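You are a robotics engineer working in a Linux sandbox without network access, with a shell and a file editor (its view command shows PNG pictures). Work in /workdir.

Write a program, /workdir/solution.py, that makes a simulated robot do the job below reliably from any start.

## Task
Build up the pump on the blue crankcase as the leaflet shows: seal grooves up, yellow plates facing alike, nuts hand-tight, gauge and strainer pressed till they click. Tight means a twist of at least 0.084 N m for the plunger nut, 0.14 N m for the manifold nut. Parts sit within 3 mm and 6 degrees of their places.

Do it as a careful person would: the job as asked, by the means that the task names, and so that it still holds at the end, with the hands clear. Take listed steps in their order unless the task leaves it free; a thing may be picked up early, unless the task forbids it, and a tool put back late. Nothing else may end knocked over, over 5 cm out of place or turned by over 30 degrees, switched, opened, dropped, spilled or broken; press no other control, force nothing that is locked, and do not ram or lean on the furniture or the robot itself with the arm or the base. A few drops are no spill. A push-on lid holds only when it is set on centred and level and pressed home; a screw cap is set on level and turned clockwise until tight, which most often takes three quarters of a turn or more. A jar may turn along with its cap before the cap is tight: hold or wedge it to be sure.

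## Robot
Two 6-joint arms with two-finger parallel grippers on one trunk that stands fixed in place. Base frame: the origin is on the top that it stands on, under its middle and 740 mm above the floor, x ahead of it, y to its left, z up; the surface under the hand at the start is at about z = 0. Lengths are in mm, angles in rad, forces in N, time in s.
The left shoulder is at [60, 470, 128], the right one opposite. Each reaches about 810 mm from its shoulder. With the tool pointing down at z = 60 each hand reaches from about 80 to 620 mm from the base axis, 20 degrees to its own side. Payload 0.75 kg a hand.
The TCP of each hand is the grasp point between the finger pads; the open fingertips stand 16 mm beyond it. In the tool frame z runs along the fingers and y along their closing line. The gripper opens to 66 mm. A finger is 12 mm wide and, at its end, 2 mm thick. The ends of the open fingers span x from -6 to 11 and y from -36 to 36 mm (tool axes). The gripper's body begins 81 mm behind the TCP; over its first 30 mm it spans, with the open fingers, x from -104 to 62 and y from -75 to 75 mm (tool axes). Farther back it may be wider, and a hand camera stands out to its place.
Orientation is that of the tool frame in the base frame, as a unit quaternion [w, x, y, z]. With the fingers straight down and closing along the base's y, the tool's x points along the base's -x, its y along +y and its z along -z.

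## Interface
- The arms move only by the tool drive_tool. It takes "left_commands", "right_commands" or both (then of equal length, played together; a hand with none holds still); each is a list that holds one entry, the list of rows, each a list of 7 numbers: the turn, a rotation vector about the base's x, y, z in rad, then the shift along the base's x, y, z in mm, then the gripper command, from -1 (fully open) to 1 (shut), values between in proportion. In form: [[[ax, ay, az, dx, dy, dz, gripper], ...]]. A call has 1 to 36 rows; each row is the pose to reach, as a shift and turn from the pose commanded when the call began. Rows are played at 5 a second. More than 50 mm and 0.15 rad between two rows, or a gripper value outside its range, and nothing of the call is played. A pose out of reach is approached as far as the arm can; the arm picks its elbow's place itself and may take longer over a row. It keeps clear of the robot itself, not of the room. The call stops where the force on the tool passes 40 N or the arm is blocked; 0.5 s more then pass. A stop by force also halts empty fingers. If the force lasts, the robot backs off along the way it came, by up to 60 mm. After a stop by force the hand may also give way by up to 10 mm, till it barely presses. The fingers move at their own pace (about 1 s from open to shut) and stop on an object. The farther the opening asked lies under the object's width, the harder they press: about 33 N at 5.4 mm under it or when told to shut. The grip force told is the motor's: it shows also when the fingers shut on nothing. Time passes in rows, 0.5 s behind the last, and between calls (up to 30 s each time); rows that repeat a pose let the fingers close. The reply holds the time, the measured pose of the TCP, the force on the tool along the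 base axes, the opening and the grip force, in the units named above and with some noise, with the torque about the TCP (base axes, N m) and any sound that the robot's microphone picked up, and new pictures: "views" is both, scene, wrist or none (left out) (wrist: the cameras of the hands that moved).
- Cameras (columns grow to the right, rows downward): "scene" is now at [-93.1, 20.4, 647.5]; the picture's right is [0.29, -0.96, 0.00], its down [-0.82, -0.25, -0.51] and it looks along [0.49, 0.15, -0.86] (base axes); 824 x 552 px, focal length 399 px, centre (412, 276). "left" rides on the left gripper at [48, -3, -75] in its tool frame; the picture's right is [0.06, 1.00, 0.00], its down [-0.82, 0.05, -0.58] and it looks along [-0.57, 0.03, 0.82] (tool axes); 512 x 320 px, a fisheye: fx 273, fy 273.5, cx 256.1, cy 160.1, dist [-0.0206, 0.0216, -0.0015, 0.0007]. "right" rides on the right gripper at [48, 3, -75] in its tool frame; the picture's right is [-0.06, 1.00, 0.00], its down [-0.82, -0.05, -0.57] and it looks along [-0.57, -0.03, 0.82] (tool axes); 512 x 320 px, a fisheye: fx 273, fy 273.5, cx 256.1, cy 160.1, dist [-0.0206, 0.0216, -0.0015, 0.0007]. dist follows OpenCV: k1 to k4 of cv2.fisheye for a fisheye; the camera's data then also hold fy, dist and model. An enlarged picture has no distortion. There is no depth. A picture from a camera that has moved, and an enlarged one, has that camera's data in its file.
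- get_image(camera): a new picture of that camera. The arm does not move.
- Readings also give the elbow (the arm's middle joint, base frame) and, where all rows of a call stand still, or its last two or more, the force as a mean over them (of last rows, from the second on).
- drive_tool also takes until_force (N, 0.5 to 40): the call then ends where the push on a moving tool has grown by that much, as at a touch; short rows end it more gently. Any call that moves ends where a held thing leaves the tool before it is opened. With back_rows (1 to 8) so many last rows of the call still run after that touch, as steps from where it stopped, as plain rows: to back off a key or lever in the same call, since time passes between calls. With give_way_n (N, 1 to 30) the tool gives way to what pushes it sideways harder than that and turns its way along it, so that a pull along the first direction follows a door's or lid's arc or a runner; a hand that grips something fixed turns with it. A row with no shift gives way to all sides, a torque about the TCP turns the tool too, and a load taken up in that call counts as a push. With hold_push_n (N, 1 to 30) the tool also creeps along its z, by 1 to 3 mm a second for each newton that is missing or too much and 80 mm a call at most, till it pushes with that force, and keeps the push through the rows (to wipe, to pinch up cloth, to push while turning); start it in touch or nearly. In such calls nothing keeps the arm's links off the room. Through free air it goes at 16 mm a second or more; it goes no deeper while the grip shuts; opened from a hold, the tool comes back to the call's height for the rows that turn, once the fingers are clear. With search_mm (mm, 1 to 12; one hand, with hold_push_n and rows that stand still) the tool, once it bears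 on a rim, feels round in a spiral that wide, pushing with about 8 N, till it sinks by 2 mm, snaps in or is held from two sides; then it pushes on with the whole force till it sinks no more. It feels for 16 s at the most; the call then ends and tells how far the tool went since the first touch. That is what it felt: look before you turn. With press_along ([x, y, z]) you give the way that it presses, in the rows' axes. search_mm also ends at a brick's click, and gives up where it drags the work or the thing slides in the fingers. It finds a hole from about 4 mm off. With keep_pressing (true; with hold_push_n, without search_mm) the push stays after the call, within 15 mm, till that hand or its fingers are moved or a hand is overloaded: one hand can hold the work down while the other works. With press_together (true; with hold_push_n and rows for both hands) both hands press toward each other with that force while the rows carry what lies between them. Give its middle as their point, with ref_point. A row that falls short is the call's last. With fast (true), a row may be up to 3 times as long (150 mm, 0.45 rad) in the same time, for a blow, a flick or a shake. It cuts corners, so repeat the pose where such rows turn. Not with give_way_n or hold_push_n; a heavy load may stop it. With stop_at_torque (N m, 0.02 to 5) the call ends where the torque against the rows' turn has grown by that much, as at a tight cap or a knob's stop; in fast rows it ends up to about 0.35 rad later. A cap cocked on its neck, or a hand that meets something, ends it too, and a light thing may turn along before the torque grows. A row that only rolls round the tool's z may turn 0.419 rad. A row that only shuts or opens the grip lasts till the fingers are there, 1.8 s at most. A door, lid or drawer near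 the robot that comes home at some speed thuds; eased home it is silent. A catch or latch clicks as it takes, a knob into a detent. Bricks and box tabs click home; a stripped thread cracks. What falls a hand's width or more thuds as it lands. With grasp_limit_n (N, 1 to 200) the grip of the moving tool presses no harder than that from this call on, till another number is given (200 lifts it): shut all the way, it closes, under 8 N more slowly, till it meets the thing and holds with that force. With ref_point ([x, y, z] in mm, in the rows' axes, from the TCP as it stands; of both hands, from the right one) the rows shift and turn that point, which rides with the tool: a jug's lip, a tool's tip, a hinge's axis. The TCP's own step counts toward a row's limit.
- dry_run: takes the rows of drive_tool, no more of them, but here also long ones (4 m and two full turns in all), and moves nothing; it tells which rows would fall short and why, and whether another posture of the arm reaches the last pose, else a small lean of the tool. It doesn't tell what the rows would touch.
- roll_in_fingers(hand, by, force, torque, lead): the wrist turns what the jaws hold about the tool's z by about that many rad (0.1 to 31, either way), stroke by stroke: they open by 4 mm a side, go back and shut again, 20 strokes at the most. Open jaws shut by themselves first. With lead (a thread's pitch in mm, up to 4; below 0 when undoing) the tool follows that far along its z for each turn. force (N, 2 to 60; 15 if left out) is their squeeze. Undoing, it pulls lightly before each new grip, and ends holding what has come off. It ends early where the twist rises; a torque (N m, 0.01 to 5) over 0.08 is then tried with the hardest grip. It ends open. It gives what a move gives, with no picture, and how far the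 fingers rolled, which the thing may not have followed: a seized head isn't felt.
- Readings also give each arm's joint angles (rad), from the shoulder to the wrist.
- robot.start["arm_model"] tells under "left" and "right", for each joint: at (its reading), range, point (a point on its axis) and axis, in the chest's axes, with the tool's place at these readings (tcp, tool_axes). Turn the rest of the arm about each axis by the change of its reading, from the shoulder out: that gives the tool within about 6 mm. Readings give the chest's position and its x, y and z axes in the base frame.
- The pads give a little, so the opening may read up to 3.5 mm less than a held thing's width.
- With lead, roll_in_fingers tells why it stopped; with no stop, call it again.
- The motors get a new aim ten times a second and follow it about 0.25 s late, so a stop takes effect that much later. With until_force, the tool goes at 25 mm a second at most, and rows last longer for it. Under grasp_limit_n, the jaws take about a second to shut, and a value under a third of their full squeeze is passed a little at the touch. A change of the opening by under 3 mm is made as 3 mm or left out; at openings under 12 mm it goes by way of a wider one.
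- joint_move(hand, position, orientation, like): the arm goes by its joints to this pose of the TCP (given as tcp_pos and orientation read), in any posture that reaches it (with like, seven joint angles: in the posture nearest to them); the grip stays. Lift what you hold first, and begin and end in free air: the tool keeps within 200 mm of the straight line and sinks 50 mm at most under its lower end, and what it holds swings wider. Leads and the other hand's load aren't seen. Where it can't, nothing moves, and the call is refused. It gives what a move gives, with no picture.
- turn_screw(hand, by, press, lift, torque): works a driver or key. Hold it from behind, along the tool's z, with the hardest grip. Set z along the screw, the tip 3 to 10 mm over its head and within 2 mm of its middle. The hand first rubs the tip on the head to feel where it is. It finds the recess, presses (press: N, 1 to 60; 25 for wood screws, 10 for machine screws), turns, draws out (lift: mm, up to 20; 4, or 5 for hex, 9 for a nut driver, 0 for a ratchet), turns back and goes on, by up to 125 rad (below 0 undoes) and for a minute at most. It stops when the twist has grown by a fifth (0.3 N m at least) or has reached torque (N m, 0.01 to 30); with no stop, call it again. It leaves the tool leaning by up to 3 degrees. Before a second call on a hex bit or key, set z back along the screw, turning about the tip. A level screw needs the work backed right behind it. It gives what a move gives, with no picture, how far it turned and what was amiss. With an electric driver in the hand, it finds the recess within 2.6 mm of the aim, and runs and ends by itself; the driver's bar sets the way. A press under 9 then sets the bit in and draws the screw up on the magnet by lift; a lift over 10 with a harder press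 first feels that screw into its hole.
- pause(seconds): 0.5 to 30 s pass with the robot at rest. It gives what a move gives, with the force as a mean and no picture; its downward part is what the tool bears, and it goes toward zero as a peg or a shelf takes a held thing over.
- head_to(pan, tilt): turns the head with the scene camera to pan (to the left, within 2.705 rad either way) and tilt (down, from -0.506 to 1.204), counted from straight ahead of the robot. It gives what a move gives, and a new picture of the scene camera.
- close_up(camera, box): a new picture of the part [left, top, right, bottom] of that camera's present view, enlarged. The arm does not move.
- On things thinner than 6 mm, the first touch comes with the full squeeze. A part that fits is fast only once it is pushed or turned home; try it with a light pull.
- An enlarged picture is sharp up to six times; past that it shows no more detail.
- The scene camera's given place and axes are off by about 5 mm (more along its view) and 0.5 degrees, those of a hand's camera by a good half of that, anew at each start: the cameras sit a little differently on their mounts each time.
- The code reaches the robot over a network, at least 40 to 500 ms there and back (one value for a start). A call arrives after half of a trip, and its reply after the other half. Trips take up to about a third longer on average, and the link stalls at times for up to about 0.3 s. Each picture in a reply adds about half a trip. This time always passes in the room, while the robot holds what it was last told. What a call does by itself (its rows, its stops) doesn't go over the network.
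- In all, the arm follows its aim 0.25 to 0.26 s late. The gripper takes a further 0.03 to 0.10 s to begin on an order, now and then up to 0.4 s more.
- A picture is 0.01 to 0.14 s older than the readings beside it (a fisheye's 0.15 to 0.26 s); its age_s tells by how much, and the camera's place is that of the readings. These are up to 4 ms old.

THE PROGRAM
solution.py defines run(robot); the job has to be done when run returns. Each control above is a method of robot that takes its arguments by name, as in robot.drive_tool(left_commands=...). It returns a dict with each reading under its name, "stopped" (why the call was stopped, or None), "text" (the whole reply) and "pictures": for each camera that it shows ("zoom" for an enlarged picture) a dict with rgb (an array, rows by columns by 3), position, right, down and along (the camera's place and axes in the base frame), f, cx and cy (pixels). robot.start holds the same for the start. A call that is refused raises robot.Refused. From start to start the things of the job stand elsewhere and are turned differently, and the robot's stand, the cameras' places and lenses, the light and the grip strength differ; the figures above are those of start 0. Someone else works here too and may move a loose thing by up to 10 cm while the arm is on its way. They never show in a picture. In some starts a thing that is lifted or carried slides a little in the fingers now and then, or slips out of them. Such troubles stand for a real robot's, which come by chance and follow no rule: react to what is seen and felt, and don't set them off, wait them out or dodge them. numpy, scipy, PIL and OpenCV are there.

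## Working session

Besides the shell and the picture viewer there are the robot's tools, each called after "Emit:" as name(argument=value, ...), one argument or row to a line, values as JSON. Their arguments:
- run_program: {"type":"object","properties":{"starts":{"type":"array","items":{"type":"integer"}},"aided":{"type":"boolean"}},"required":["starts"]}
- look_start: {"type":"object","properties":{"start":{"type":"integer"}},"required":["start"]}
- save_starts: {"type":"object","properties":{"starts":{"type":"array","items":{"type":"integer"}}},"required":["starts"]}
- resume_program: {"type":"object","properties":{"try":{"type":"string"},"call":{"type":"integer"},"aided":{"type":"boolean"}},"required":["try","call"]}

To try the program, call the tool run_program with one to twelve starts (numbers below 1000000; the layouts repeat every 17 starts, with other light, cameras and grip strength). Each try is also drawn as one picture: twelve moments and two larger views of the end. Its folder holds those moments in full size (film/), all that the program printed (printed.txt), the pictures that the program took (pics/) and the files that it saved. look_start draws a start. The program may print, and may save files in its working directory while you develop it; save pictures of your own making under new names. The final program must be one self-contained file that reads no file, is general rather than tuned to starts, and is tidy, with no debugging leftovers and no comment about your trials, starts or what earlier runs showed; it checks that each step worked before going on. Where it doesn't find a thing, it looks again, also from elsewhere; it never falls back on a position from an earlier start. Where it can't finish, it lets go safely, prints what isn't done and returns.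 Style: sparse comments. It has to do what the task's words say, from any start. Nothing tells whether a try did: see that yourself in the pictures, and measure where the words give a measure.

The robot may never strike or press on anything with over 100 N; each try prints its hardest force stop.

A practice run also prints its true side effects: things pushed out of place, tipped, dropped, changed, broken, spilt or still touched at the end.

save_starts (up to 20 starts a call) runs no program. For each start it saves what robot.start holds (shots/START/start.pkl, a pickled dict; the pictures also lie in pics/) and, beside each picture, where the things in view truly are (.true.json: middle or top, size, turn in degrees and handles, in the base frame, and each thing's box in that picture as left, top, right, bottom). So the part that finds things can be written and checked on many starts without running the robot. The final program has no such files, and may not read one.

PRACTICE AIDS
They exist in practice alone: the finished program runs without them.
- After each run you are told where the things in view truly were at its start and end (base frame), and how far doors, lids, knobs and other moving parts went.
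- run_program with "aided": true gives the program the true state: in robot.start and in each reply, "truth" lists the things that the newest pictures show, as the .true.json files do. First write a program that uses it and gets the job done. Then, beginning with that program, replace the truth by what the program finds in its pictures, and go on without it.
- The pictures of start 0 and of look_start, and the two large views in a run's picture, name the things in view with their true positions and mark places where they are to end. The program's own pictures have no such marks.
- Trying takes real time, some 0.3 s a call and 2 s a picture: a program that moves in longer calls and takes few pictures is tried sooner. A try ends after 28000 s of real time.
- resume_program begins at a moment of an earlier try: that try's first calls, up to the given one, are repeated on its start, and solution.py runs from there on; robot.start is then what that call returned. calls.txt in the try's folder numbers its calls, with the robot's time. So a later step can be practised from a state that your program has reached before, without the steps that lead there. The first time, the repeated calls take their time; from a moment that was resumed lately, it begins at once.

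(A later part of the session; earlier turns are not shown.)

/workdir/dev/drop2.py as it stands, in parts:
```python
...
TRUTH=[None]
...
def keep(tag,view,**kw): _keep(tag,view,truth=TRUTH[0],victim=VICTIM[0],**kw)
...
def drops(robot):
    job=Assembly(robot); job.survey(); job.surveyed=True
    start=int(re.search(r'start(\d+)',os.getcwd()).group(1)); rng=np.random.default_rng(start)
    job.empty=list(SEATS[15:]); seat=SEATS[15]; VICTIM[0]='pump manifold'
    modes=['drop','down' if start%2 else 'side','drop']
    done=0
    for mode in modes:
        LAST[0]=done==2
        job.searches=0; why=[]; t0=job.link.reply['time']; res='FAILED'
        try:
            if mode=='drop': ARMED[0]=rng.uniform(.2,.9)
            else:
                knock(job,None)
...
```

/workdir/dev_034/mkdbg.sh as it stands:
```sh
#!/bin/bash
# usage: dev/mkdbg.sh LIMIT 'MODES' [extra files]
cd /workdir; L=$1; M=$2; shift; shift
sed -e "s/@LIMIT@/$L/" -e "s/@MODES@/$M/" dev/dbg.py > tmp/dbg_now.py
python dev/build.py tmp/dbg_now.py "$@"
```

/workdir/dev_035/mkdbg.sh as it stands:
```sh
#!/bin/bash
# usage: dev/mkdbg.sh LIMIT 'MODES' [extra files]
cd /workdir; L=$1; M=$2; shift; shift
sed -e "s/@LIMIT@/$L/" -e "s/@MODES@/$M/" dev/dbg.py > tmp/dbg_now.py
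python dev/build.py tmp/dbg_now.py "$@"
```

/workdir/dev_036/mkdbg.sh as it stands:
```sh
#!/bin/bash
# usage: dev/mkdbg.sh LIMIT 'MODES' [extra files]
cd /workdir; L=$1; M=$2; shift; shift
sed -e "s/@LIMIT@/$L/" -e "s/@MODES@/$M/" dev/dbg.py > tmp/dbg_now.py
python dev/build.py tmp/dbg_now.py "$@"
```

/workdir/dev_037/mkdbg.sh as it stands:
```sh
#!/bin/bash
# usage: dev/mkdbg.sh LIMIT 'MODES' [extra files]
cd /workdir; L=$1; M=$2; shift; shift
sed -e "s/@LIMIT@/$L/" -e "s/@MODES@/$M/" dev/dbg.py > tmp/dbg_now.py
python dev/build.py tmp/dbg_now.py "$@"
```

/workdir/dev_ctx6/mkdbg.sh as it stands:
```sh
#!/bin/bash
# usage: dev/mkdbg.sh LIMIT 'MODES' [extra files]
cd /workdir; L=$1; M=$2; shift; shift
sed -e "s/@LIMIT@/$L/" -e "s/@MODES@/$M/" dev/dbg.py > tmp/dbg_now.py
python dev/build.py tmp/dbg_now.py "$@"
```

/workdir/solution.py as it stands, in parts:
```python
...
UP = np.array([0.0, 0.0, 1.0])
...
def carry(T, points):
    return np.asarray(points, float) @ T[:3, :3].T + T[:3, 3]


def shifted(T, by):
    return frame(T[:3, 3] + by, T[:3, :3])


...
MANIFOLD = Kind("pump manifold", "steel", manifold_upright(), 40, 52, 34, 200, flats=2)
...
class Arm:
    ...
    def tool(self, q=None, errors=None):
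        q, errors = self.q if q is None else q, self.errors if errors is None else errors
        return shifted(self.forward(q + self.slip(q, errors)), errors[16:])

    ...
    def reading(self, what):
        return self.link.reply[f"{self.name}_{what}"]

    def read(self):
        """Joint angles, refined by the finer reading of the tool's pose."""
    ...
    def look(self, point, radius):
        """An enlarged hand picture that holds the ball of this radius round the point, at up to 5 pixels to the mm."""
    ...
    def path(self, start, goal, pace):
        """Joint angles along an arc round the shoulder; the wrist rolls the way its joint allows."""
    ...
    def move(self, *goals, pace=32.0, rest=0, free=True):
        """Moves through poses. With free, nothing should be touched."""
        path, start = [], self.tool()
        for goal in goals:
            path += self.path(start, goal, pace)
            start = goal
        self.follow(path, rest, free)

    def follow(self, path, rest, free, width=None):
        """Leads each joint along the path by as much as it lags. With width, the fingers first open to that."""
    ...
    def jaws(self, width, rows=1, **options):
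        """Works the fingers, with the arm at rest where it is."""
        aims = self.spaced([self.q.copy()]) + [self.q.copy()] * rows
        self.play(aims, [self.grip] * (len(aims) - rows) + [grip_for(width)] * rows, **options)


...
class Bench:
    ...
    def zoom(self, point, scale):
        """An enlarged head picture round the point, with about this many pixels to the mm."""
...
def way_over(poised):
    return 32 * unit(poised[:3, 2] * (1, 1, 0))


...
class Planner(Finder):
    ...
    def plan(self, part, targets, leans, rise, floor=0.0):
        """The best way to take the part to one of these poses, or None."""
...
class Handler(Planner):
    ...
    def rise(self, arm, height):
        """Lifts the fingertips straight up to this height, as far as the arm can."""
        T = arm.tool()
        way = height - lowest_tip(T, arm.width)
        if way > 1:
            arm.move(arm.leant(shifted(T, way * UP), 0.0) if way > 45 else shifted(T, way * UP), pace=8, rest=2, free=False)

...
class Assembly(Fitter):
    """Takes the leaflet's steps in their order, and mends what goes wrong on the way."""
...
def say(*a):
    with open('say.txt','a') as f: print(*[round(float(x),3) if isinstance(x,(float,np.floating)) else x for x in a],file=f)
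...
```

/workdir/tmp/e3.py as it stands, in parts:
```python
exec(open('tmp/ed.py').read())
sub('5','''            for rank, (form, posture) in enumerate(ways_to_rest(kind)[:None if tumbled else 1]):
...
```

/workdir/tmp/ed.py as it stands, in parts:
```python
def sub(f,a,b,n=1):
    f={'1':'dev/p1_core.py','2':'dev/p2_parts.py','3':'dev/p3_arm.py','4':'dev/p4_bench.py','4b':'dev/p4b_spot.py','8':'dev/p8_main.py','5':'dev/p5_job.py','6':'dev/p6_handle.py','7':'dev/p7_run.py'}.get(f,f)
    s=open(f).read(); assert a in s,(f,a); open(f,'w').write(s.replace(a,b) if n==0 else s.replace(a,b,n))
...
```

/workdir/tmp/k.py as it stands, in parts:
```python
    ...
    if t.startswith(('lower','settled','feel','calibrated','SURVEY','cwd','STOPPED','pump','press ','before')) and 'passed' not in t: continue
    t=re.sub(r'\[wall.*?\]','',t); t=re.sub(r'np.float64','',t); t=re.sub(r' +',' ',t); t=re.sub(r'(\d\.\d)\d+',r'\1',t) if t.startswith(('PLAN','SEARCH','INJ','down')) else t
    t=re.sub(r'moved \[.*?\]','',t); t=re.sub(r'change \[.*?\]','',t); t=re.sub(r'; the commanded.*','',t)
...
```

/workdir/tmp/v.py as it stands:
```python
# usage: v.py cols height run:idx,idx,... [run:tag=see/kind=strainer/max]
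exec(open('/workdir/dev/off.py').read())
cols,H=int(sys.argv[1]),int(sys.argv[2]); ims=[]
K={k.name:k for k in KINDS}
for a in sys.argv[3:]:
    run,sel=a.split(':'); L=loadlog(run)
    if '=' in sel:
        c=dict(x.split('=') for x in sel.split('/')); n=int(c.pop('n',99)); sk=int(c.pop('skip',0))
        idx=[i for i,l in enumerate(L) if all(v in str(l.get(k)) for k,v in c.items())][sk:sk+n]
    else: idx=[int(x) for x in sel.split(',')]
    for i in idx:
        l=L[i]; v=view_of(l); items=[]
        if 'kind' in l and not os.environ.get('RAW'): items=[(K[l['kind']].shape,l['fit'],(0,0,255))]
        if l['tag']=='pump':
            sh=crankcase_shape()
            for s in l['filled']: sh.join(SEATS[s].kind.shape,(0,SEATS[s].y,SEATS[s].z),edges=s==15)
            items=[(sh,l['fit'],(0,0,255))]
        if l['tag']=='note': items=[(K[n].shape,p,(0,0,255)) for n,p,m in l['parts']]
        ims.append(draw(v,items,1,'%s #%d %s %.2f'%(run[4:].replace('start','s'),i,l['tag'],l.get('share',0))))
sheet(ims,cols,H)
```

```bash
cd /workdir; for s in 2 4 7 9; do echo "== $s"; grep -E "^(SEARCH|TROUBLE|RESULT|INJECTED|PLAN|DONE|  STOPPED)" runs/039_start$s/say.txt | sed 's/pump manifold//g; s/np.float64//' | cut -c1-150; done; grep -A22 -m3 "22.93" runs/039_start4/say.txt | grep -E "see|held|lower|shut|TEXT" | cut -c1-150 | head -40
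```

```text
== 2
PLAN  [ 433.57 -280.15   26.09] -> 0 right lean 0.2 merit 15.442 bold 0 t 133.5 [wall 99 cpu 28]
INJECTED drop at [ 404.14 -192.6   229.26]
TROUBLE the right arm was stopped: the held thing left the tool 161.8 [wall 113 cpu 31]
SEARCH [ 403.4  -190.25    0.  ] [('', 417.0, -255.0, 1, (0.98))] [40] lacking 0 171.2
PLAN  [ 416.61 -255.4    26.07] -> 0 right lean 0.2 merit 15.442 bold 0 t 171.2 [wall 132 cpu 40]
RESULT drop brought 1 75 ['the held thing left the tool']
PLAN  [ 416.69 -254.76   26.34] -> [ 146.74 -153.26   14.88] right lean 0 merit 14.362 bold 0 t 229.6 [wall 179 cpu 45]
SEARCH [ 146.74 -153.26    0.  ] [('', 126.0, -173.0, 1, (0.86))] [52] lacking 0 316.1
PLAN  [ 126.2  -172.73   19.58] -> [ 332.93 -134.37   22.93] right lean 0 merit 16.014 bold 0 t 316.1 [wall 258 cpu 71]
SEARCH [ 332.93 -134.37    0.  ] [('', 330.0, -139.0, 1, (0.77))] [52] lacking 0 392.7
PLAN  [ 330.05 -139.27   30.28] -> [ 332.93 -134.37   22.93] right lean 0.2 merit 10.6 bold 0 t 392.7 [wall 327 cpu 95]
SEARCH [ 332.93 -134.37    0.  ] [('', 360.0, -151.0, 1, (1.0))] [40] lacking 0 455.9
PLAN  [ 360.31 -150.9    26.03] -> 0 right lean 0.2 merit 15.442 bold 0 t 455.9 [wall 371 cpu 102]
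RESULT side brought 2 254 ['ok', 'ok']
PLAN  [ 360.4  -149.64   26.3 ] -> 0 right lean 0.4 merit 12.0 bold 0 t 501.6 [wall 402 cpu 105]
INJECTED drop at [ 338.79 -116.77  231.47]
TROUBLE the right arm was stopped: the held thing left the tool 520.6 [wall 418 cpu 108]
SEARCH [ 341.37 -111.16    0.  ] [('', 343.0, -155.0, 1, (1.0))] [40] lacking 0 528.6
PLAN  [ 342.77 -154.64   26.06] -> 0 right lean 0.2 merit 15.442 bold 0 t 528.6 [wall 434 cpu 116]
DONE  0 high 0.64 t 586.5 [wall 484 cpu 119]
RESULT drop placed 2 85 ['the held thing left the tool', 'ok']
== 4
PLAN  [ 378.3  -277.84   26.34] -> 0 right lean -0.4 merit 12.614 bold 0 t 128.3 [wall 93 cpu 25]
INJECTED drop at [214.03  44.89 238.02]
TROUBLE the right arm was stopped: the held thing left the tool 158.1 [wall 111 cpu 28]
SEARCH [214.13  49.75   0.  ] [('', 143.0, 29.0, 1, (0.83))] [52] lacking 0 171.7
PLAN  [143.4   29.31  27.4 ] -> [165.   -73.75  22.93] right lean 0 merit 13.816 bold 0 t 171.7 [wall 125 cpu 35]
SEARCH [165.   -73.75   0.  ] [('', 167.0, -51.0, 1, (0.86))] [52] lacking 0 231.5
PLAN  [167.14 -50.78  19.45] -> [165.   -73.75  22.93] right lean 0.2 merit 13.293 bold 0 t 231.5 [wall 179 cpu 46]
SEARCH [165.   -73.75   0.  ] [('', 159.0, -54.0, 1, (0.85))] [52] lacking 0 327.6
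PLAN  [158.6  -54.03  19.43] -> [ 156.91 -104.81   22.93] right lean 0 merit 15.555 bold 0 t 327.6 [wall 251 cpu 63]
SEARCH [ 156.91 -104.81    0.  ] [('', 153.0, -89.0, 1, (0.88))] [52] lacking 0 391.9
PLAN  [153.12 -89.3   19.26] -> [165.   -73.75  22.93] right lean 0 merit 13.816 bold 0 t 391.9 [wall 311 cpu 78]
SEARCH [165.   -73.75   0.  ] [('', 157.0, -50.0, 1, (0.89))] [52] lacking 0 451.8
PLAN  [157.12 -50.15  27.58] -> [165.   -73.75  22.93] right lean 0 merit 13.816 bold 0 t 451.8 [wall 363 cpu 88]
SEARCH [165.   -73.75   0.  ] [('', 160.0, -55.0, 1, (0.83))] [52] lacking 0 517.6
PLAN  [160.1  -55.13  19.52] -> [ 156.91 -104.81   22.93] right lean 0 merit 15.555 bold 0 t 517.6 [wall 417 cpu 102]
SEARCH [ 156.91 -104.81    0.  ] [('', 154.0, -90.0, 1, (0.88))] [52] lacking 0 582.1
PLAN  [154.37 -90.32  19.25] -> [165.   -73.75  22.93] right lean 0 merit 13.816 bold 0 t 582.1 [wall 478 cpu 117]
SEARCH [165.   -73.75   0.  ] [('', 161.0, -53.0, 1, (0.84))] [52] lacking 0 641.6
PLAN  [160.56 -52.55  21.38] -> [165.   -73.75  22.93] right lean 0 merit 13.816 bold 0 t 641.6 [wall 523 cpu 128]
RESULT drop FAILED 9 570 ['the held thing left the tool', 'ok', 'ok', 'ok', 'ok', 'ok', 'ok', 'ok', 'ok']
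== 7
PLAN  [ 284.1  -153.83   25.87] -> [150. -45.   0.] right lean 0 merit 15.868 bold 0 t 169.1 [wall 108 cpu 30]
INJECTED drop at [181.49 -55.76 140.96]
TROUBLE the right arm was stopped: the held thing left the tool 210.4 [wall 131 cpu 34]
SEARCH [180.65 -56.55   0.  ] [('', 162.0, -27.0, 1, (0.87))] [52] lacking 0 221.0
PLAN  [162.03 -27.26  19.44] -> [119.81 -36.91  22.93] right lean 0.2 merit 9.822 bold 0 t 221.0 [wall 148 cpu 42]
SEARCH [119.81 -36.91   0.  ] [('', 148.0, -43.0, 1, (0.96))] [40] lacking 0 318.6
PLAN  [148.26 -43.24  25.98] -> 0 left lean 0 merit 14.933 bold 0 t 318.6 [wall 228 cpu 60]
RESULT drop brought 2 197 ['the held thing left the tool', 'ok']
PLAN  [149.91 -46.33  26.2 ] -> [156.52 -35.21  14.88] right lean -0.4 merit 12.02 bold 0 t 398.4 [wall 279 cpu 65]
SEARCH [156.52 -35.21   0.  ] [('', 122.0, -41.0, 1, (0.87))] [52] lacking 0 491.6
PLAN  [121.98 -41.05  19.31] -> [119.81 -36.91  22.93] right lean 0.2 merit 9.822 bold 0 t 491.6 [wall 354 cpu 77]
SEARCH [119.81 -36.91   0.  ] [('', 148.0, -43.0, 1, (0.95))] [38] lacking 0 567.7
PLAN  [148.02 -42.73  26.11] -> [156.52 -35.21  14.88] right lean -0.4 merit 11.81 bold 0 t 567.7 [wall 407 cpu 88]
SEARCH [156.52 -35.21   0.  ] [('', 117.0, -41.0, 1, (0.85))] [52] lacking 0 654.0
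PLAN  [117.   -40.99  19.22] -> [119.81 -36.91  22.93] right lean 0.2 merit 9.822 bold 0 t 654.0 [wall 472 cpu 100]
SEARCH [119.81 -36.91   0.  ] [('', 108.0, -31.0, 1, (0.92))] [52] lacking 0 734.5
PLAN  [107.95 -30.97  19.5 ] -> [ 286.25 -120.     22.93] right lean -0.2 merit 10.502 bold 0 t 734.5 [wall 532 cpu 115]
SEARCH [ 286.25 -120.      0.  ] [('', 254.0, -113.0, 1, (0.98))] [40] lacking 0 822.2
PLAN  [ 254.36 -113.36   25.91] -> 0 left lean 0.4 merit 11.103 bold 0 t 822.2 [wall 606 cpu 130]
RESULT down brought 3 464 ['ok', 'ok', 'ok']
PLAN  [ 256.86 -114.82   26.34] -> 0 left lean 0.4 merit 5.92 bold 0 t 887.5 [wall 649 cpu 133]
INJECTED drop at [187.86 100.42 236.08]
TROUBLE the left arm was stopped: the held thing left the tool 920.9 [wall 667 cpu 136]
== 9
PLAN  [  18.98 -181.29   26.32] -> 0 right lean 0 merit 17.503 bold 0 t 134.5 [wall 95 cpu 26]
INJECTED drop at [233.55 -99.86 221.78]
TROUBLE the right arm was stopped: the held thing left the tool 175.1 [wall 116 cpu 30]
SEARCH [ 233.97 -100.64    0.  ] [('', 153.0, -122.0, 1, (0.75))] [52] lacking 0 185.0
PLAN  [ 152.94 -122.25   19.3 ] -> [135.63 -92.93  22.93] right lean 0 merit 14.354 bold 0 t 185.0 [wall 137 cpu 42]
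SEARCH [135.63 -92.93   0.  ] [('', 142.0, -73.0, 1, (0.88))] [52] lacking 0 272.4
PLAN  [142.02 -72.84  19.53] -> [157.1  -97.9   22.93] right lean 0 merit 13.901 bold 0 t 272.4 [wall 209 cpu 58]
SEARCH [157.1 -97.9   0. ] [('', 138.0, -114.0, 1, (0.97))] [40] lacking 0 356.7
PLAN  [ 138.18 -113.85   26.41] -> 0 right lean 0 merit 17.515 bold 0 t 356.7 [wall 268 cpu 68]
RESULT drop brought 3 259 ['the held thing left the tool', 'ok', 'ok']
PLAN  [ 138.74 -113.39   26.81] -> [146.74 -93.26  14.88] right lean 0.2 merit 10.854 bold 0 t 418.9 [wall 323 cpu 74]
SEARCH [146.74 -93.26   0.  ] [('', 125.0, -110.0, 1, (0.9))] [52] lacking 0 472.7
PLAN  [ 124.95 -109.99   19.5 ] -> [157.1  -97.9   22.93] right lean 0 merit 14.662 bold 0 t 472.7 [wall 374 cpu 86]
  STOPPED 194 drive_tool stopped in row 1 (right hand): the held thing left the tool; the commanded pose is now the measured one
RESULT knock failed the right arm was stopped in row 1 (right hand): the held thing left the tool; the commanded pose is now the measured one
SEARCH [ 128.11 -113.69    0.  ] [('', 129.0, -109.0, 1, (0.91))] [52] lacking 0 519.3
PLAN  [ 128.56 -109.46   19.47] -> [157.1  -97.9   22.93] right lean 0 merit 14.901 bold 0 t 519.3 [wall 410 cpu 100]
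  STOPPED 209 drive_tool stopped in row 4 (right hand): the held thing left the tool; the commanded pose is now the measured one
TROUBLE the right arm was stopped in row 4 (right hand): the held thing left the tool; the commanded pose is now the measured one 551.5 [wall 427 cpu 
SEARCH [ 125.16 -111.29    0.  ] [('', 128.0, -107.0, 1, (0.9))] [52] lacking 0 563.9
PLAN  [ 127.57 -107.17   19.49] -> [157.1  -97.9   22.93] right lean 0 merit 14.901 bold 0 t 563.9 [wall 449 cpu 115]
  STOPPED 225 drive_tool stopped in row 4 (right hand): the held thing left the tool; the commanded pose is now the measured one
TROUBLE the right arm was stopped in row 4 (right hand): the held thing left the tool; the commanded pose is now the measured one 597.8 [wall 467 cpu 
SEARCH [ 126.1  -111.52    0.  ] [('', 127.0, -114.0, 1, (0.89))] [52] lacking 0 610.3
PLAN  [ 127.22 -113.63   19.45] -> [157.1  -97.9   22.93] right lean 0 merit 14.901 bold 0 t 610.3 [wall 490 cpu 131]
SEARCH [157.1 -97.9   0. ] [('', 161.0, -85.0, 1, (0.94))] [52] lacking 0 684.8
PLAN  [160.55 -85.38  19.39] -> [157.1  -97.9   22.93] right lean 0 merit 14.461 bold 0 t 684.8 [wall 546 cpu 147]
SEARCH [157.1 -97.9   0. ] [('', 159.0, -89.0, 1, (0.93))] [52] lacking 0 777.4
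PLAN  [159.25 -89.14  19.42] -> [157.1  -97.9   22.93] right lean 0 merit 14.583 bold 0 t 777.4 [wall 626 cpu 162]
SEARCH [157.1 -97.9   0. ] [('', 138.0, -115.0, 1, (0.97))] [40] lacking 0 864.7
PLAN  [ 137.9  -114.63   26.44] -> 0 right lean 0 merit 17.543 bold 0 t 864.7 [wall 687 cpu 172]
      #29 see
  see pump manifold [145.01  30.53   5.87] moved [ 1.75 -0.47 -2.61] 0.923
      #30 see
  see pump manifold [145.23  30.85   5.69] moved [ 0.21  0.33 -0.17] 0.899
  shut 51.8 32.7 [0.27 0.69 0.24] 196.0
      #31 held
  held [ 3.3   0.29 43.44] change [ 0.29 -0.31 -0.78 -0.57 -0.32  0.2 ] 0.827 51.8
    lower [-0.12  0.39 -3.63] [-0.3, -1.2, 2.2]
    lower [-1.19 -0.83 -3.49] [-0.1, -2.7, 4.2]
    lower [-1.52 -2.05 -3.69] [-1.4, -6.4, 7.1]
    lower [-1.47 -2.61 -3.74] [-2.8, -6.2, 7.7]
      #34 see
  see pump manifold [167.56 -49.33   3.85] moved [0.41 1.46 3.4 ] 0.895
      #35 see
  see pump manifold [167.39 -50.34   3.85] moved [-0.16 -1.01 -0.  ] 0.861
  shut 51.8 32.5 [0.3  0.68 0.9 ] 263.1
      #36 held
  held [ 9.35 -0.12 42.33] change [ 0.12  0.21 -0.54 -2.78  0.04  0.13] 0.844 51.8
    lower [ 2.   -0.47 -5.29] [-2.4, -1.8, -6.3]
    lower [ 1.88 -0.2  -3.71] [-3.0, -2.3, 1.7]
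    lower [ 1.28 -0.7  -3.56] [-1.6, -0.9, 2.5]
    lower [ 0.59 -1.93 -3.86] [-1.3, -3.9, 6.5]
    lower [ 0.67 -2.21 -3.88] [-4.8, -6.9, 7.4]
      #39 see
  see pump manifold [158.12 -54.1    2.57] moved [-0.48 -0.06  2.15] 0.826
      #40 see
  see pump manifold [158.32 -54.02   2.24] moved [ 0.2   0.08 -0.34] 0.782
  shut 51.8 33.2 [0.66 0.31 0.7 ] 358.4
      #41 held
  held [ 1.89  0.3  42.27] change [ 0.3  -0.52 -0.05 -2.33 -0.02  0.22] 0.814 51.8
    lower [ 1.71  0.11 -4.12] [-2.3, -0.7, 0.5]
    lower [ 1.19 -0.65 -3.39] [-4.3, -4.1, 4.4]
    lower [ 1.03 -1.41 -3.7 ] [-4.4, -6.2, 7.9]
    lower [ 0.89 -1.89 -3.76] [-2.8, -4.6, 7.7]
    lower [ 0.51 -2.67 -3.78] [-2.5, -5.3, 10.5]
      #44 see
  see pump manifold [153.14 -89.47   1.03] moved [ 0.01 -0.16  0.77] 0.9
      #45 see
  see pump manifold [153.04 -89.74   0.7 ] moved [-0.1  -0.27 -0.32] 0.863
```

```bash
cd /workdir; cat > dev/drop3.py <<'EOF'

def snap(job,plan,tag):
    arm=plan.arm; v=job.bench.zoom(plan.target[:3,3],3.2); keep('x',v); 
    h=arm.look(carry(plan.target,20*UP),70); keep('x',h)
    T=arm.tool(); say('SNAP',tag,'tool z',T[:3,2],T[:3,3],arm.width,arm.reading('wrist_force'),[ (t) for t in (TRUTH[0] or []) if 'manifold' in str(t) and 'nut' not in str(t)])
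    job.sight=None
def tip_over(self,plan):
    arm, plan.held, self.lost_near = plan.arm, None, plan.target[:3, 3] * (1, 1, 0)
    snap(self,plan,'down')
    arm.jaws(plan.kind.width + 5, 2); snap(self,plan,'open')
    T=arm.tool()
    for k in (.3,.6,1):
        arm.move(shifted(T, k*way_over(plan.target)), pace=2.5, rest=1, free=False); snap(self,plan,'moved')
    self.rise(arm, MANIFOLD.height + 15); snap(self,plan,'risen')
    raise SystemExit
Assembly.tip_over=tip_over
EOF
dev/mkdbg.sh 300 '{}' dev/drop2.py dev/drop3.py; python -m py_compile solution.py
```

```text
2378 lines
```

Emit:
run_program(
  starts=[4],
  aided=true,
)

```text
start 4: the program ran to its end; ended at 231 s after 103 calls; force stops 0; side effects: none; picture: runs/040_start4/film.png
truly, at the start (base frame, mm): oil seal middle [155.0, 216.0, 4.0], turned -134.0 degrees; ceramic plunger middle [335.0, 262.0, 15.0], turned -20.0 degrees; seal housing middle [160.0, -48.0, 6.0], turned -142.0 degrees; water seal middle [151.0, 127.0, 5.0], turned 16.0 degrees; oil seal middle [510.0, 350.0, 4.0], turned -73.0 degrees; ceramic plunger middle [177.0, 4.0, 15.0], turned 65.0 degrees; seal housing middle [462.0, -20.0, 6.0], turned -129.0 degrees; water seal middle [305.0, -162.0, 5.0], turned 149.0 degrees; oil seal middle [115.0, 73.0, 4.0], turned 92.0 degrees; ceramic plunger middle [359.0, 62.0, 15.0], turned -14.0 degrees; seal housing middle [343.0, -58.0, 6.0], turned -101.0 degrees; water seal middle [255.0, -163.0, 5.0], turned 152.0 degrees; pump manifold middle [370.0, -282.0, 26.0], turned 10.0 degrees; plunger nut middle [262.0, 354.0, 6.0], turned -46.0 degrees; plunger nut middle [108.0, 190.0, 6.0], turned 71.0 degrees; plunger nut middle [272.0, 208.0, 6.0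], turned -76.0 degrees
truly, at the end (base frame, mm): oil seal middle [155.0, 216.0, 4.0], turned -134.0 degrees; ceramic plunger middle [335.0, 262.0, 15.0], turned -20.0 degrees; seal housing middle [159.0, -64.0, 6.0], turned -139.0 degrees; water seal middle [151.0, 127.0, 5.0], turned 16.0 degrees; oil seal middle [510.0, 350.0, 4.0], turned -73.0 degrees; ceramic plunger middle [24.0, -352.0, 8.0], turned 91.0 degrees; seal housing middle [462.0, -20.0, 6.0], turned -129.0 degrees; water seal middle [305.0, -162.0, 5.0], turned 149.0 degrees; oil seal middle [93.0, 72.0, 4.0], turned 77.0 degrees; ceramic plunger middle [359.0, 62.0, 15.0], turned -14.0 degrees; seal housing middle [343.0, -58.0, 6.0], turned -101.0 degrees; water seal middle [255.0, -163.0, 5.0], turned 152.0 degrees; pump manifold middle [123.0, -140.0, 26.0], turned -75.0 degrees; plunger nut middle [262.0, 354.0, 6.0], turned -46.0 degrees; plunger nut middle [108.0, 190.0, 6.0], turned 71.0 degrees; plunger nut middle [272.0, 208.0, 6.0], turned -76.0 degrees
```

```bash
cd /workdir; grep -E "SNAP|PLAN|lower|held" runs/040_start4/say.txt | cut -c1-330; python tmp/v.py 4 330 040_start4:tag=x
```

```text
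PLAN pump manifold [ 378.3  -277.82   26.33] -> 0 right lean -0.4 merit 12.626 bold 0 t 128.2 [wall 78 cpu 25]
TROUBLE the right arm was stopped: the held thing left the tool 157.9 [wall 101 cpu 27]
PLAN pump manifold [124.87   6.34  20.49] -> [ 104.81 -143.09   22.93] right lean -0.2 merit 11.519 bold 0 t 172.1 [wall 123 cpu 40]
      #31 held
  held [-2.27 -0.27 42.7 ] change [ 0.26 -0.23 -0.92 -0.76 -0.05  0.09] 0.772 51.8
    lower [-0.24 -0.77 -3.66] [-0.3, -2.3, -2.1]
    lower [ 0.41 -0.92 -3.47] [-2.8, -5.8, 3.3]
    lower [ 0.08 -1.34 -3.44] [-1.2, -5.1, 6.1]
    lower [-0.03 -1.47 -3.51] [-3.5, -5.6, 9.4]
SNAP down tool z [-0.89 -0.02 -0.46] [ 142.8  -138.35   42.86] 51.8 [-3.5, -5.6, 9.4] [{'name': 'pump manifold', 'centre': [111.0, -144.0, 32.0], 'size': [175.0, 38.0, 52.0], 'yaw': -75.0, 'tilt': 27, 'foot_top_z': [0.0, 64.0]}]
SNAP open tool z [-0.89 -0.02 -0.45] [ 141.99 -137.07   44.36] 57.1 [1.0, 0.4, -2.5] [{'name': 'pump manifold', 'centre': [112.0, -144.0, 32.0], 'size': [175.0, 38.0, 52.0], 'yaw': -75.0, 'tilt': 25, 'foot_top_z': [0.0, 63.0]}]
SNAP moved tool z [-0.9  -0.01 -0.44] [ 150.72 -132.11   49.08] 57.1 [-5.2, -6.6, 1.9] [{'name': 'pump manifold', 'centre': [113.0, -143.0, 32.0], 'size': [175.0, 38.0, 52.0], 'yaw': -75.0, 'tilt': 26, 'foot_top_z': [0.0, 63.0]}]
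SNAP moved tool z [-0.9  -0.01 -0.44] [ 158.9  -129.76   48.01] 56.9 [-6.7, -6.0, 2.5] [{'name': 'pump manifold', 'centre': [123.0, -140.0, 26.0], 'size': [175.0, 38.0, 52.0], 'yaw': -75.0, 'tilt': 0, 'foot_top_z': [0.0, 52.0]}]
SNAP moved tool z [-0.9  -0.01 -0.44] [ 171.74 -127.51   47.49] 56.9 [-7.3, -6.3, 2.4] [{'name': 'pump manifold', 'centre': [123.0, -140.0, 26.0], 'size': [175.0, 38.0, 52.0], 'yaw': -75.0, 'tilt': 0, 'foot_top_z': [0.0, 52.0]}]
SNAP risen tool z [-0.9   0.   -0.43] [ 171.69 -124.29  102.98] 56.9 [-0.4, -0.3, -5.8] [{'name': 'pump manifold', 'centre': [123.0, -140.0, 26.0], 'size': [175.0, 38.0, 52.0], 'yaw': -75.0, 'tilt': 0, 'foot_top_z': [0.0, 52.0]}]
```

View /workdir/tmp/o.png

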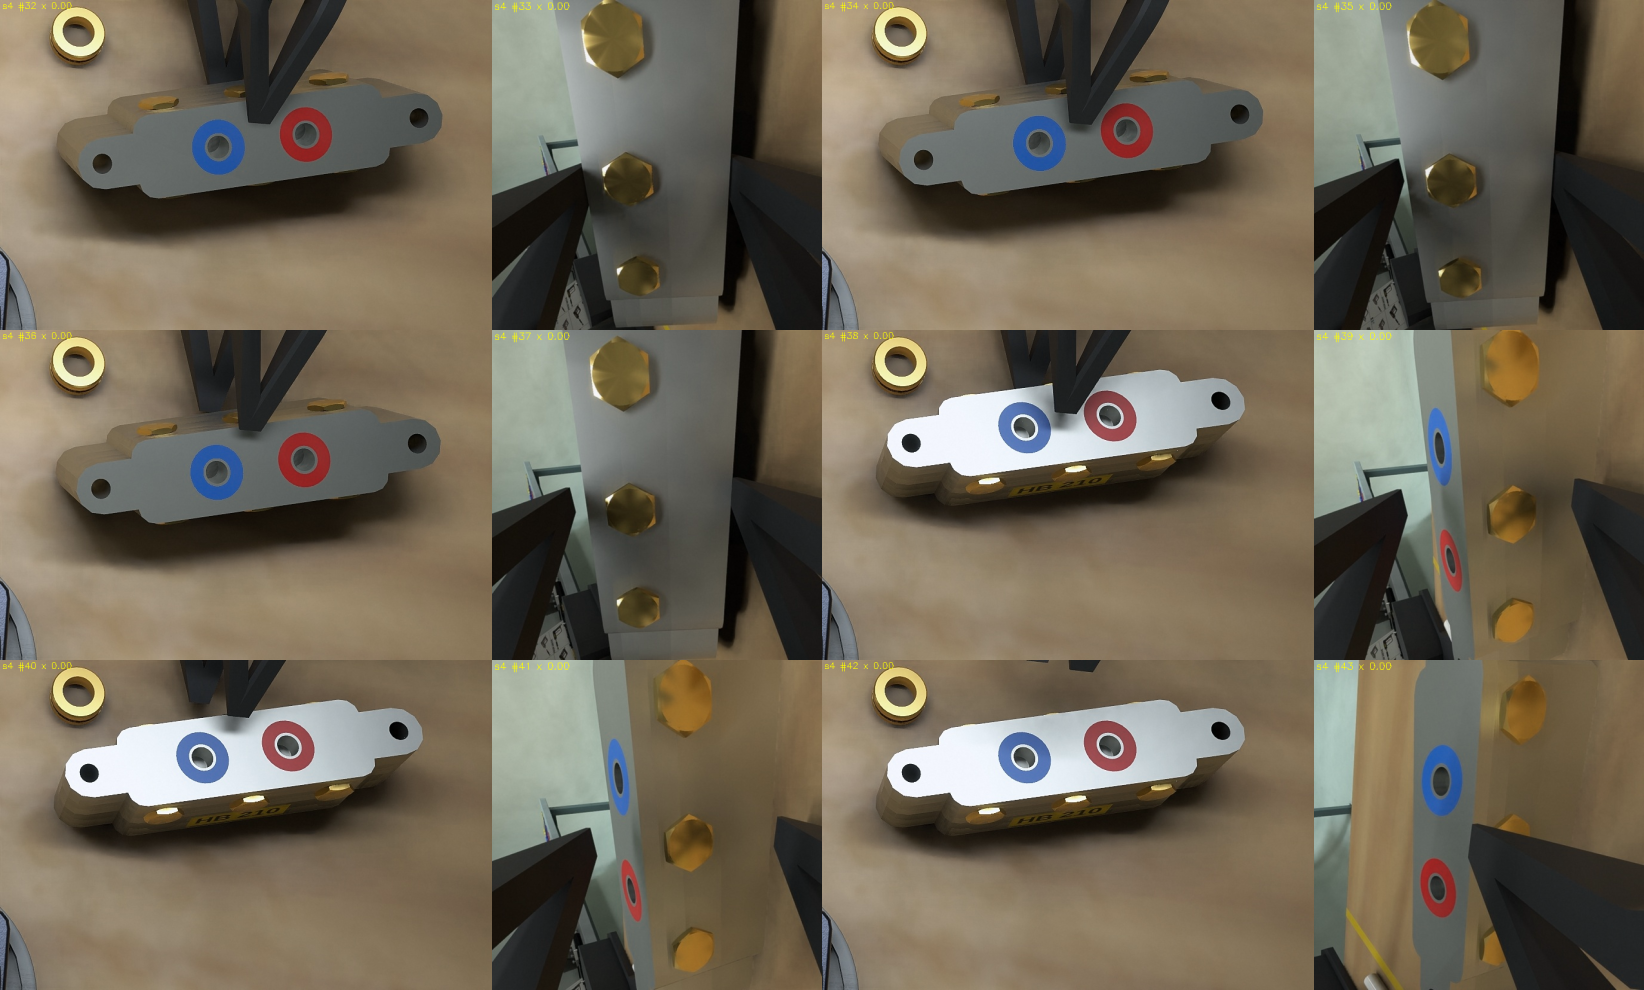

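```bash
cd /workdir; cat > tmp/e4.py <<'EOF'
exec(open('tmp/ed.py').read())
sub('6','''        arm.jaws(plan.kind.width + 5, 2)
        arm.move(shifted(arm.tool(), way_over(plan.target)), pace=2.5, rest=1, free=False)
''','''        low = shifted(arm.tool(), -8 * UP)   # the arm springs up without its load
        arm.follow(arm.path(low, shifted(low, way_over(plan.target)), 2.5), 1, False, plan.kind.width + 6)
''')
s=open('dev/drop2.py').read().replace("modes=['drop','down' if start%2 else 'side','drop']","modes=['side','side','side']")
s+='''
_tip=Assembly.tip_over
def tip_over(self,plan):
    _rise=self.rise; z=plan.arm.tool()[2,3]
    def rise(arm,h): say('RESULT tipdz',plan.kind.width,round(arm.tool()[2,3]-z,1),arm.reading('wrist_force')); _rise(arm,h)
    self.rise=rise
    try: _tip(self,plan)
    finally: del self.rise
Assembly.tip_over=tip_over
'''
open('dev/drop4.py','w').write(s)
EOF
python tmp/e4.py; dev/mkdbg.sh 560 '{}' dev/drop4.py; python -m py_compile solution.py; grep -B7 STOPPED runs/039_start9/say.txt | cut -c1-160
```

```text
2371 lines
      #49 see
  see pump manifold [ 125.   -110.59    0.87] moved [ 0.05 -0.61  0.37] 0.909
      #50 see
  see pump manifold [ 125.14 -110.56    0.77] moved [ 0.14  0.03 -0.1 ] 0.86
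    settled 1 [-1.16 -0.96  0.94 -3.32 -0.6  -2.06]
    settled 1 [-0.25  0.69 -0.02  0.65 -0.51 -1.3 ]
  shut 51.8 33.2 [-0.58  0.77 -0.11] 502.4
  STOPPED 194 drive_tool stopped in row 1 (right hand): the held thing left the tool; the commanded pose is now the measured one
--
      #53 see
  see pump manifold [ 127.56 -109.5     0.59] moved [-1.   -0.04  0.13] 0.918
      #54 see
  see pump manifold [ 127.71 -109.37    0.8 ] moved [0.15 0.13 0.21] 0.876
    settled 0 [-0.05  0.43  0.66  0.45 -3.42 -0.4 ]
    settled 0 [-0.06  0.98 -0.26 -0.06 -3.45  3.82]
  shut 51.8 32.6 [-0.78  1.14 -0.15] 547.4
  STOPPED 209 drive_tool stopped in row 4 (right hand): the held thing left the tool; the commanded pose is now the measured one
--
      #57 see
  see pump manifold [ 127.   -107.37    0.96] moved [-0.57 -0.2   0.47] 0.917
      #58 see
  see pump manifold [ 126.78 -107.53    0.88] moved [-0.21 -0.16 -0.09] 0.902
    settled 0 [ 0.23  1.7   0.79  4.2  -4.2  -2.27]
    settled 1 [  0.21  -0.13   0.07  -2.66   7.56 -11.78]
  shut 51.9 32.9 [-0.11  0.14 -0.03] 593.6
  STOPPED 225 drive_tool stopped in row 4 (right hand): the held thing left the tool; the commanded pose is now the measured one
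```

Emit:
run_program(
  starts=[2,4,7,9],
)

```text
start 2: the program ran to its end; ended at 613 s after 246 calls; force stops 0; side effects: none; picture: runs/041_start2/film.png
truly, at the start (base frame, mm): oil seal middle [203.0, 36.0, 4.0], turned 7.0 degrees; ceramic plunger middle [114.0, -59.0, 15.0], turned 96.0 degrees; seal housing middle [151.0, -126.0, 6.0], turned -88.0 degrees; water seal middle [277.0, -189.0, 5.0], turned -149.0 degrees; oil seal middle [267.0, 273.0, 4.0], turned 65.0 degrees; ceramic plunger middle [433.0, 71.0, 15.0], turned 121.0 degrees; seal housing middle [217.0, -166.0, 6.0], turned 124.0 degrees; water seal middle [382.0, 66.0, 5.0], turned -155.0 degrees; oil seal middle [234.0, 168.0, 4.0], turned -17.0 degrees; ceramic plunger middle [407.0, 1.0, 15.0], turned -152.0 degrees; seal housing middle [78.0, -347.0, 6.0], turned -24.0 degrees; water seal middle [291.0, -268.0, 5.0], turned -123.0 degrees; pump manifold middle [432.0, -282.0, 26.0], turned -67.0 degrees; plunger nut middle [172.0, 189.0, 6.0], turned 160.0 degrees; plunger nut middle [475.0, 271.0, 6.0], turned -8.0 degrees; plunger nut middle [153.0, 77.0, 6.0], turned 161.0 degrees
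truly, at the end (base frame, mm): oil seal middle [203.0, 36.0, 4.0], turned 7.0 degrees; ceramic plunger middle [114.0, -59.0, 15.0], turned 96.0 degrees; seal housing middle [151.0, -126.0, 6.0], turned -88.0 degrees; water seal middle [277.0, -189.0, 5.0], turned -149.0 degrees; oil seal middle [267.0, 273.0, 4.0], turned 65.0 degrees; ceramic plunger middle [433.0, 71.0, 15.0], turned 121.0 degrees; seal housing middle [217.0, -166.0, 6.0], turned 124.0 degrees; water seal middle [382.0, 66.0, 5.0], turned -155.0 degrees; oil seal middle [234.0, 168.0, 4.0], turned -17.0 degrees; ceramic plunger middle [407.0, 1.0, 15.0], turned -152.0 degrees; seal housing middle [78.0, -347.0, 6.0], turned -24.0 degrees; water seal middle [291.0, -268.0, 5.0], turned -123.0 degrees; pump manifold middle [275.0, -1.0, 108.0], turned -90.0 degrees; plunger nut middle [172.0, 189.0, 6.0], turned 160.0 degrees; plunger nut middle [475.0, 271.0, 6.0], turned -8.0 degrees; plunger nut middle [153.0, 77.0, 6.0], turned 161.0 degrees
knock failed the pump manifold is not where it was; side brought 0 63; tipdz 38 -1.9; tipdz 52 -3.1; side brought 1 192; tipdz 38 -0.4; tipdz 52 -1.8; side placed 2 182;

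start 4: the program ran to its end; ended at 691 s after 318 calls; force stops 1, the hardest at 62 N; side effects: none; picture: runs/041_start4/film.png
truly, at the start (base frame, mm): oil seal middle [155.0, 216.0, 4.0], turned -134.0 degrees; ceramic plunger middle [335.0, 262.0, 15.0], turned -20.0 degrees; seal housing middle [160.0, -48.0, 6.0], turned -142.0 degrees; water seal middle [151.0, 127.0, 5.0], turned 16.0 degrees; oil seal middle [510.0, 350.0, 4.0], turned -73.0 degrees; ceramic plunger middle [177.0, 4.0, 15.0], turned 65.0 degrees; seal housing middle [462.0, -20.0, 6.0], turned -129.0 degrees; water seal middle [305.0, -162.0, 5.0], turned 149.0 degrees; oil seal middle [115.0, 73.0, 4.0], turned 92.0 degrees; ceramic plunger middle [359.0, 62.0, 15.0], turned -14.0 degrees; seal housing middle [343.0, -58.0, 6.0], turned -101.0 degrees; water seal middle [255.0, -163.0, 5.0], turned 152.0 degrees; pump manifold middle [370.0, -282.0, 26.0], turned 10.0 degrees; plunger nut middle [262.0, 354.0, 6.0], turned -46.0 degrees; plunger nut middle [108.0, 190.0, 6.0], turned 71.0 degrees; plunger nut middle [272.0, 208.0, 6.0], turned -76.0 degrees
truly, at the end (base frame, mm): oil seal middle [155.0, 216.0, 4.0], turned -134.0 degrees; ceramic plunger middle [335.0, 262.0, 15.0], turned -20.0 degrees; seal housing middle [160.0, -48.0, 6.0], turned -142.0 degrees; water seal middle [151.0, 127.0, 5.0], turned 16.0 degrees; oil seal middle [510.0, 350.0, 4.0], turned -73.0 degrees; ceramic plunger middle [177.0, 4.0, 15.0], turned 65.0 degrees; seal housing middle [462.0, -20.0, 6.0], turned -129.0 degrees; water seal middle [305.0, -162.0, 5.0], turned 149.0 degrees; oil seal middle [115.0, 73.0, 4.0], turned 92.0 degrees; ceramic plunger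 middle [359.0, 62.0, 15.0], turned -14.0 degrees; seal housing middle [343.0, -58.0, 6.0], turned -101.0 degrees; water seal middle [255.0, -163.0, 5.0], turned 152.0 degrees; pump manifold middle [159.0, -111.0, 26.0], turned -179.0 degrees; plunger nut middle [262.0, 354.0, 6.0], turned -46.0 degrees; plunger nut middle [108.0, 190.0, 6.0], turned 71.0 degrees; plunger nut middle [272.0, 208.0, 6.0], turned -76.0 degrees
tipdz 38 2.1; tipdz 52 2.7; side brought 1 173; tipdz 38 -20.0; tipdz 52 -7.0; side brought 2 236; tipdz 38 -12.5; tipdz 52 1.3; OCK GUARD;

start 7: the program ran to its end; ended at 757 s after 259 calls; force stops 0; side effects: tp head is still touched; picture: runs/041_start7/film.png
truly, at the start (base frame, mm): oil seal middle [394.0, 169.0, 4.0], turned -178.0 degrees; ceramic plunger middle [477.0, 90.0, 15.0], turned -58.0 degrees; seal housing middle [205.0, -92.0, 6.0], turned -51.0 degrees; water seal middle [446.0, -49.0, 5.0], turned -154.0 degrees; oil seal middle [152.0, 194.0, 4.0], turned -29.0 degrees; ceramic plunger middle [156.0, 130.0, 15.0], turned -138.0 degrees; seal housing middle [160.0, 70.0, 6.0], turned -44.0 degrees; water seal middle [434.0, -127.0, 5.0], turned -11.0 degrees; oil seal middle [356.0, 281.0, 4.0], turned 31.0 degrees; ceramic plunger middle [480.0, 230.0, 15.0], turned 51.0 degrees; seal housing middle [149.0, -184.0, 6.0], turned -120.0 degrees; water seal middle [343.0, 73.0, 5.0], turned 99.0 degrees; pump manifold middle [291.0, -159.0, 26.0], turned -105.0 degrees; plunger nut middle [310.0, 277.0, 6.0], turned -152.0 degrees; plunger nut middle [411.0, 433.0, 6.0], turned 21.0 degrees; plunger nut middle [270.0, 284.0, 6.0], turned 1.0 degrees
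truly, at the end (base frame, mm): oil seal middle [394.0, 169.0, 4.0], turned -178.0 degrees; ceramic plunger middle [477.0, 90.0, 15.0], turned -58.0 degrees; seal housing middle [205.0, -92.0, 6.0], turned -51.0 degrees; oil seal middle [152.0, 194.0, 4.0], turned -29.0 degrees; ceramic plunger middle [156.0, 130.0, 15.0], turned -138.0 degrees; seal housing middle [160.0, 70.0, 6.0], turned -44.0 degrees; water seal middle [434.0, -127.0, 5.0], turned -11.0 degrees; oil seal middle [356.0, 281.0, 4.0], turned 31.0 degrees; ceramic plunger middle [480.0, 230.0, 15.0], turned 51.0 degrees; seal housing middle [149.0, -184.0, 6.0], turned -120.0 degrees; water seal middle [343.0, 73.0, 5.0], turned 99.0 degrees; pump manifold middle [141.0, -43.0, 32.0], turned -106.0 degrees; plunger nut middle [310.0, 277.0, 6.0], turned -152.0 degrees; plunger nut middle [411.0, 433.0, 6.0], turned 21.0 degrees; plunger nut middle [270.0, 284.0, 6.0], turned 1.0 degrees; manifold nut middle [495.0, -175.0, 10.0], turned -169.0 degrees
tipdz 38 -2.6; tipdz 52 3.9; side brought 1 178; tipdz 38 -2.2; tipdz 52 -0.0; side brought 2 226; tipdz 38 -3.2; OCK GUARD;

start 9: the program ran to its end; ended at 693 s after 275 calls; force stops 0; side effects: tp head is still touched; picture: runs/041_start9/film.png
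truly, at the start (base frame, mm): oil seal middle [412.0, 8.0, 4.0], turned -31.0 degrees; ceramic plunger middle [138.0, -41.0, 15.0], turned 97.0 degrees; seal housing middle [397.0, -98.0, 6.0], turned -57.0 degrees; water seal middle [395.0, -314.0, 5.0], turned -9.0 degrees; oil seal middle [364.0, 270.0, 4.0], turned 160.0 degrees; ceramic plunger middle [278.0, 206.0, 15.0], turned 86.0 degrees; seal housing middle [395.0, -161.0, 6.0], turned 129.0 degrees; water seal middle [3.0, -294.0, 5.0], turned 174.0 degrees; oil seal middle [88.0, 18.0, 4.0], turned 170.0 degrees; ceramic plunger middle [157.0, 168.0, 15.0], turned 122.0 degrees; seal housing middle [215.0, -226.0, 6.0], turned 175.0 degrees; water seal middle [419.0, -250.0, 5.0], turned 82.0 degrees; pump manifold middle [21.0, -182.0, 26.0], turned 52.0 degrees; plunger nut middle [179.0, -81.0, 6.0], turned 30.0 degrees; plunger nut middle [447.0, -52.0, 6.0], turned 23.0 degrees; plunger nut middle [331.0, 221.0, 6.0], turned 123.0 degrees
truly, at the end (base frame, mm): oil seal middle [412.0, 8.0, 4.0], turned -31.0 degrees; ceramic plunger middle [138.0, -41.0, 15.0], turned 97.0 degrees; seal housing middle [397.0, -98.0, 6.0], turned -57.0 degrees; water seal middle [395.0, -314.0, 5.0], turned -9.0 degrees; oil seal middle [364.0, 270.0, 4.0], turned 160.0 degrees; ceramic plunger middle [278.0, 206.0, 15.0], turned 86.0 degrees; seal housing middle [395.0, -161.0, 6.0], turned 129.0 degrees; water seal middle [3.0, -294.0, 5.0], turned 174.0 degrees; oil seal middle [88.0, 18.0, 4.0], turned 170.0 degrees; ceramic plunger middle [157.0, 168.0, 15.0], turned 122.0 degrees; seal housing middle [215.0, -226.0, 6.0], turned 175.0 degrees; water seal middle [419.0, -250.0, 5.0], turned 82.0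 degrees; pump manifold middle [275.0, -50.0, 115.0], turned -90.0 degrees; plunger nut middle [179.0, -81.0, 6.0], turned 30.0 degrees; plunger nut middle [447.0, -52.0, 6.0], turned 23.0 degrees; plunger nut middle [331.0, 221.0, 6.0], turned 123.0 degrees
tipdz 38 -2.8; tipdz 52 1.6; side brought 1 190; tipdz 38 -5.2; tipdz 52 0.5; side brought 1 154; tipdz 38 -4.8; tipdz 52 1.2; OCK GUARD;
```

```bash
cd /workdir; grep -B12 -A2 -E "tipdz (38 -20|38 -12|52 -7)" runs/041_start4/say.txt | cut -c1-230; grep -n -E "STOPPED|TROUBLE|leant" runs/041_start*/say.txt | cut -c1-200
```

```text
      #41 held
  held [ 1.92 -0.31 57.4 ] change [ 0.31  1.92  0.25 -2.24  0.54 -0.96] 0.291 38.0
    settled 7 [-2.3  -1.2  -1.68 -3.37 -2.98  1.17]
    lower [-2.27 -0.76 -8.38] [3.2, 1.5, -0.8]
    lower [-6.98  0.28 -5.8 ] [6.9, -3.2, 9.3]
    lower [-4.45  0.12 -4.91] [3.1, 0.0, 1.1]
    lower [-1.98 -0.52 -4.81] [1.4, 0.9, -0.7]
    lower [-3.36 -0.73 -3.57] [2.0, 1.9, 10.0]
    lower [-2.57 -0.56 -3.53] [1.5, 3.5, 0.7]
    lower [-3.72 -0.57 -3.64] [4.4, -8.7, 11.6]
    lower [-3.21 -2.27 -3.2 ] [-1.0, -7.0, 14.5]
  TEXT 157 drive_tool ["right hand out of reach, approached as far as the arm can: row 1 (row 1: the arm can't take that pose from this posture; short by 0.0 mm and 0.052 rad)"]
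RESULT tipdz 38 -20.0 [0.0, 5.3, -1.4]
      #43 wide
SEARCH [168.91 -72.26   0.  ] [('pump manifold', 154.0, -105.0, 1, np.float64(0.89))] [52] lacking 0 383.4
--
    lower [ 2.13 -2.72 -7.45] [-4.0, 0.0, 14.8]
    lower [ 1.08 -1.71 -7.87] [-2.9, 5.7, 1.8]
    lower [ 2.02 -2.32 -7.05] [-4.8, 0.1, 9.7]
    lower [ 1.61 -2.07 -7.41] [-4.8, 4.5, 2.2]
    lower [ 1.99 -2.56 -7.09] [-3.4, -1.3, 13.7]
    lower [ 3.94 -3.06 -5.5 ] [-7.9, 0.7, 16.5]
    lower [ 2.85 -2.03 -5.54] [-6.0, 5.8, 2.8]
    lower [ 1.89 -1.55 -5.43] [-2.7, 2.6, 4.1]
    lower [ 3.22 -3.27 -3.84] [-7.1, 0.1, 15.1]
    lower [ 3.03 -3.27 -3.99] [-2.9, 5.9, 1.7]
    lower [ 3.12 -3.13 -3.81] [-7.1, 1.7, 14.0]
    lower [ 2.62 -2.92 -3.6 ] [-3.1, -0.1, 20.9]
RESULT tipdz 52 -7.0 [0.5, 10.0, 2.0]
      #52 wide
SEARCH [165.   -73.75   0.  ] [('pump manifold', 162.0, -105.0, 1, np.float64(0.99))] [40] lacking 0 526.3
--
      #59 held
  held [-1.18 -0.11 59.45] change [ 0.12  4.59 -1.7  -0.39  0.21 -0.14] 0.246 38.0
    settled 6 [-3.13  0.73 -2.13  1.44  2.31  5.33]
    lower [-1.71 -0.7  -8.43] [4.2, -2.9, 11.8]
    lower [-1.61 -0.79 -8.43] [3.3, 2.4, 3.4]
    lower [-2.38 -1.05 -6.77] [3.1, -9.1, 13.7]
    lower [ 0.2  -2.63 -6.8 ] [2.5, 2.1, 5.5]
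    lower [-3.37 -1.27 -4.47] [6.6, -0.6, 8.8]
    lower [-1.11 -1.46 -3.84] [2.9, 7.0, 3.0]
    lower [-0.42 -1.23 -3.59] [4.4, -1.8, 1.9]
    lower [ 0.6  -1.89 -3.28] [3.9, -1.9, 14.1]
    lower [ 0.28 -2.46 -3.23] [3.2, -13.5, 19.8]
RESULT tipdz 38 -12.5 [0.7, 6.8, -6.0]
      #61 wide
SEARCH [168.91 -72.26   0.  ] [('pump manifold', 154.0, -99.0, 1, np.float64(0.9))] [52] lacking 0 638.1
runs/041_start4/say.txt:114:  STOPPED 177 drive_tool stopped in row 32 (right hand): the force on the tool passed its limit at 62 N (the readings are from after the stop); the commanded pose is now th
runs/041_start4/say.txt:115:TROUBLE the right arm was stopped in row 32 (right hand): the force on the tool passed its limit at 62 N (the readings are from after the stop); the commanded pose is now t
runs/041_start7/say.txt:122:TROUBLE the pump manifold is not where it was 537.2 [wall 396 cpu 79]
```

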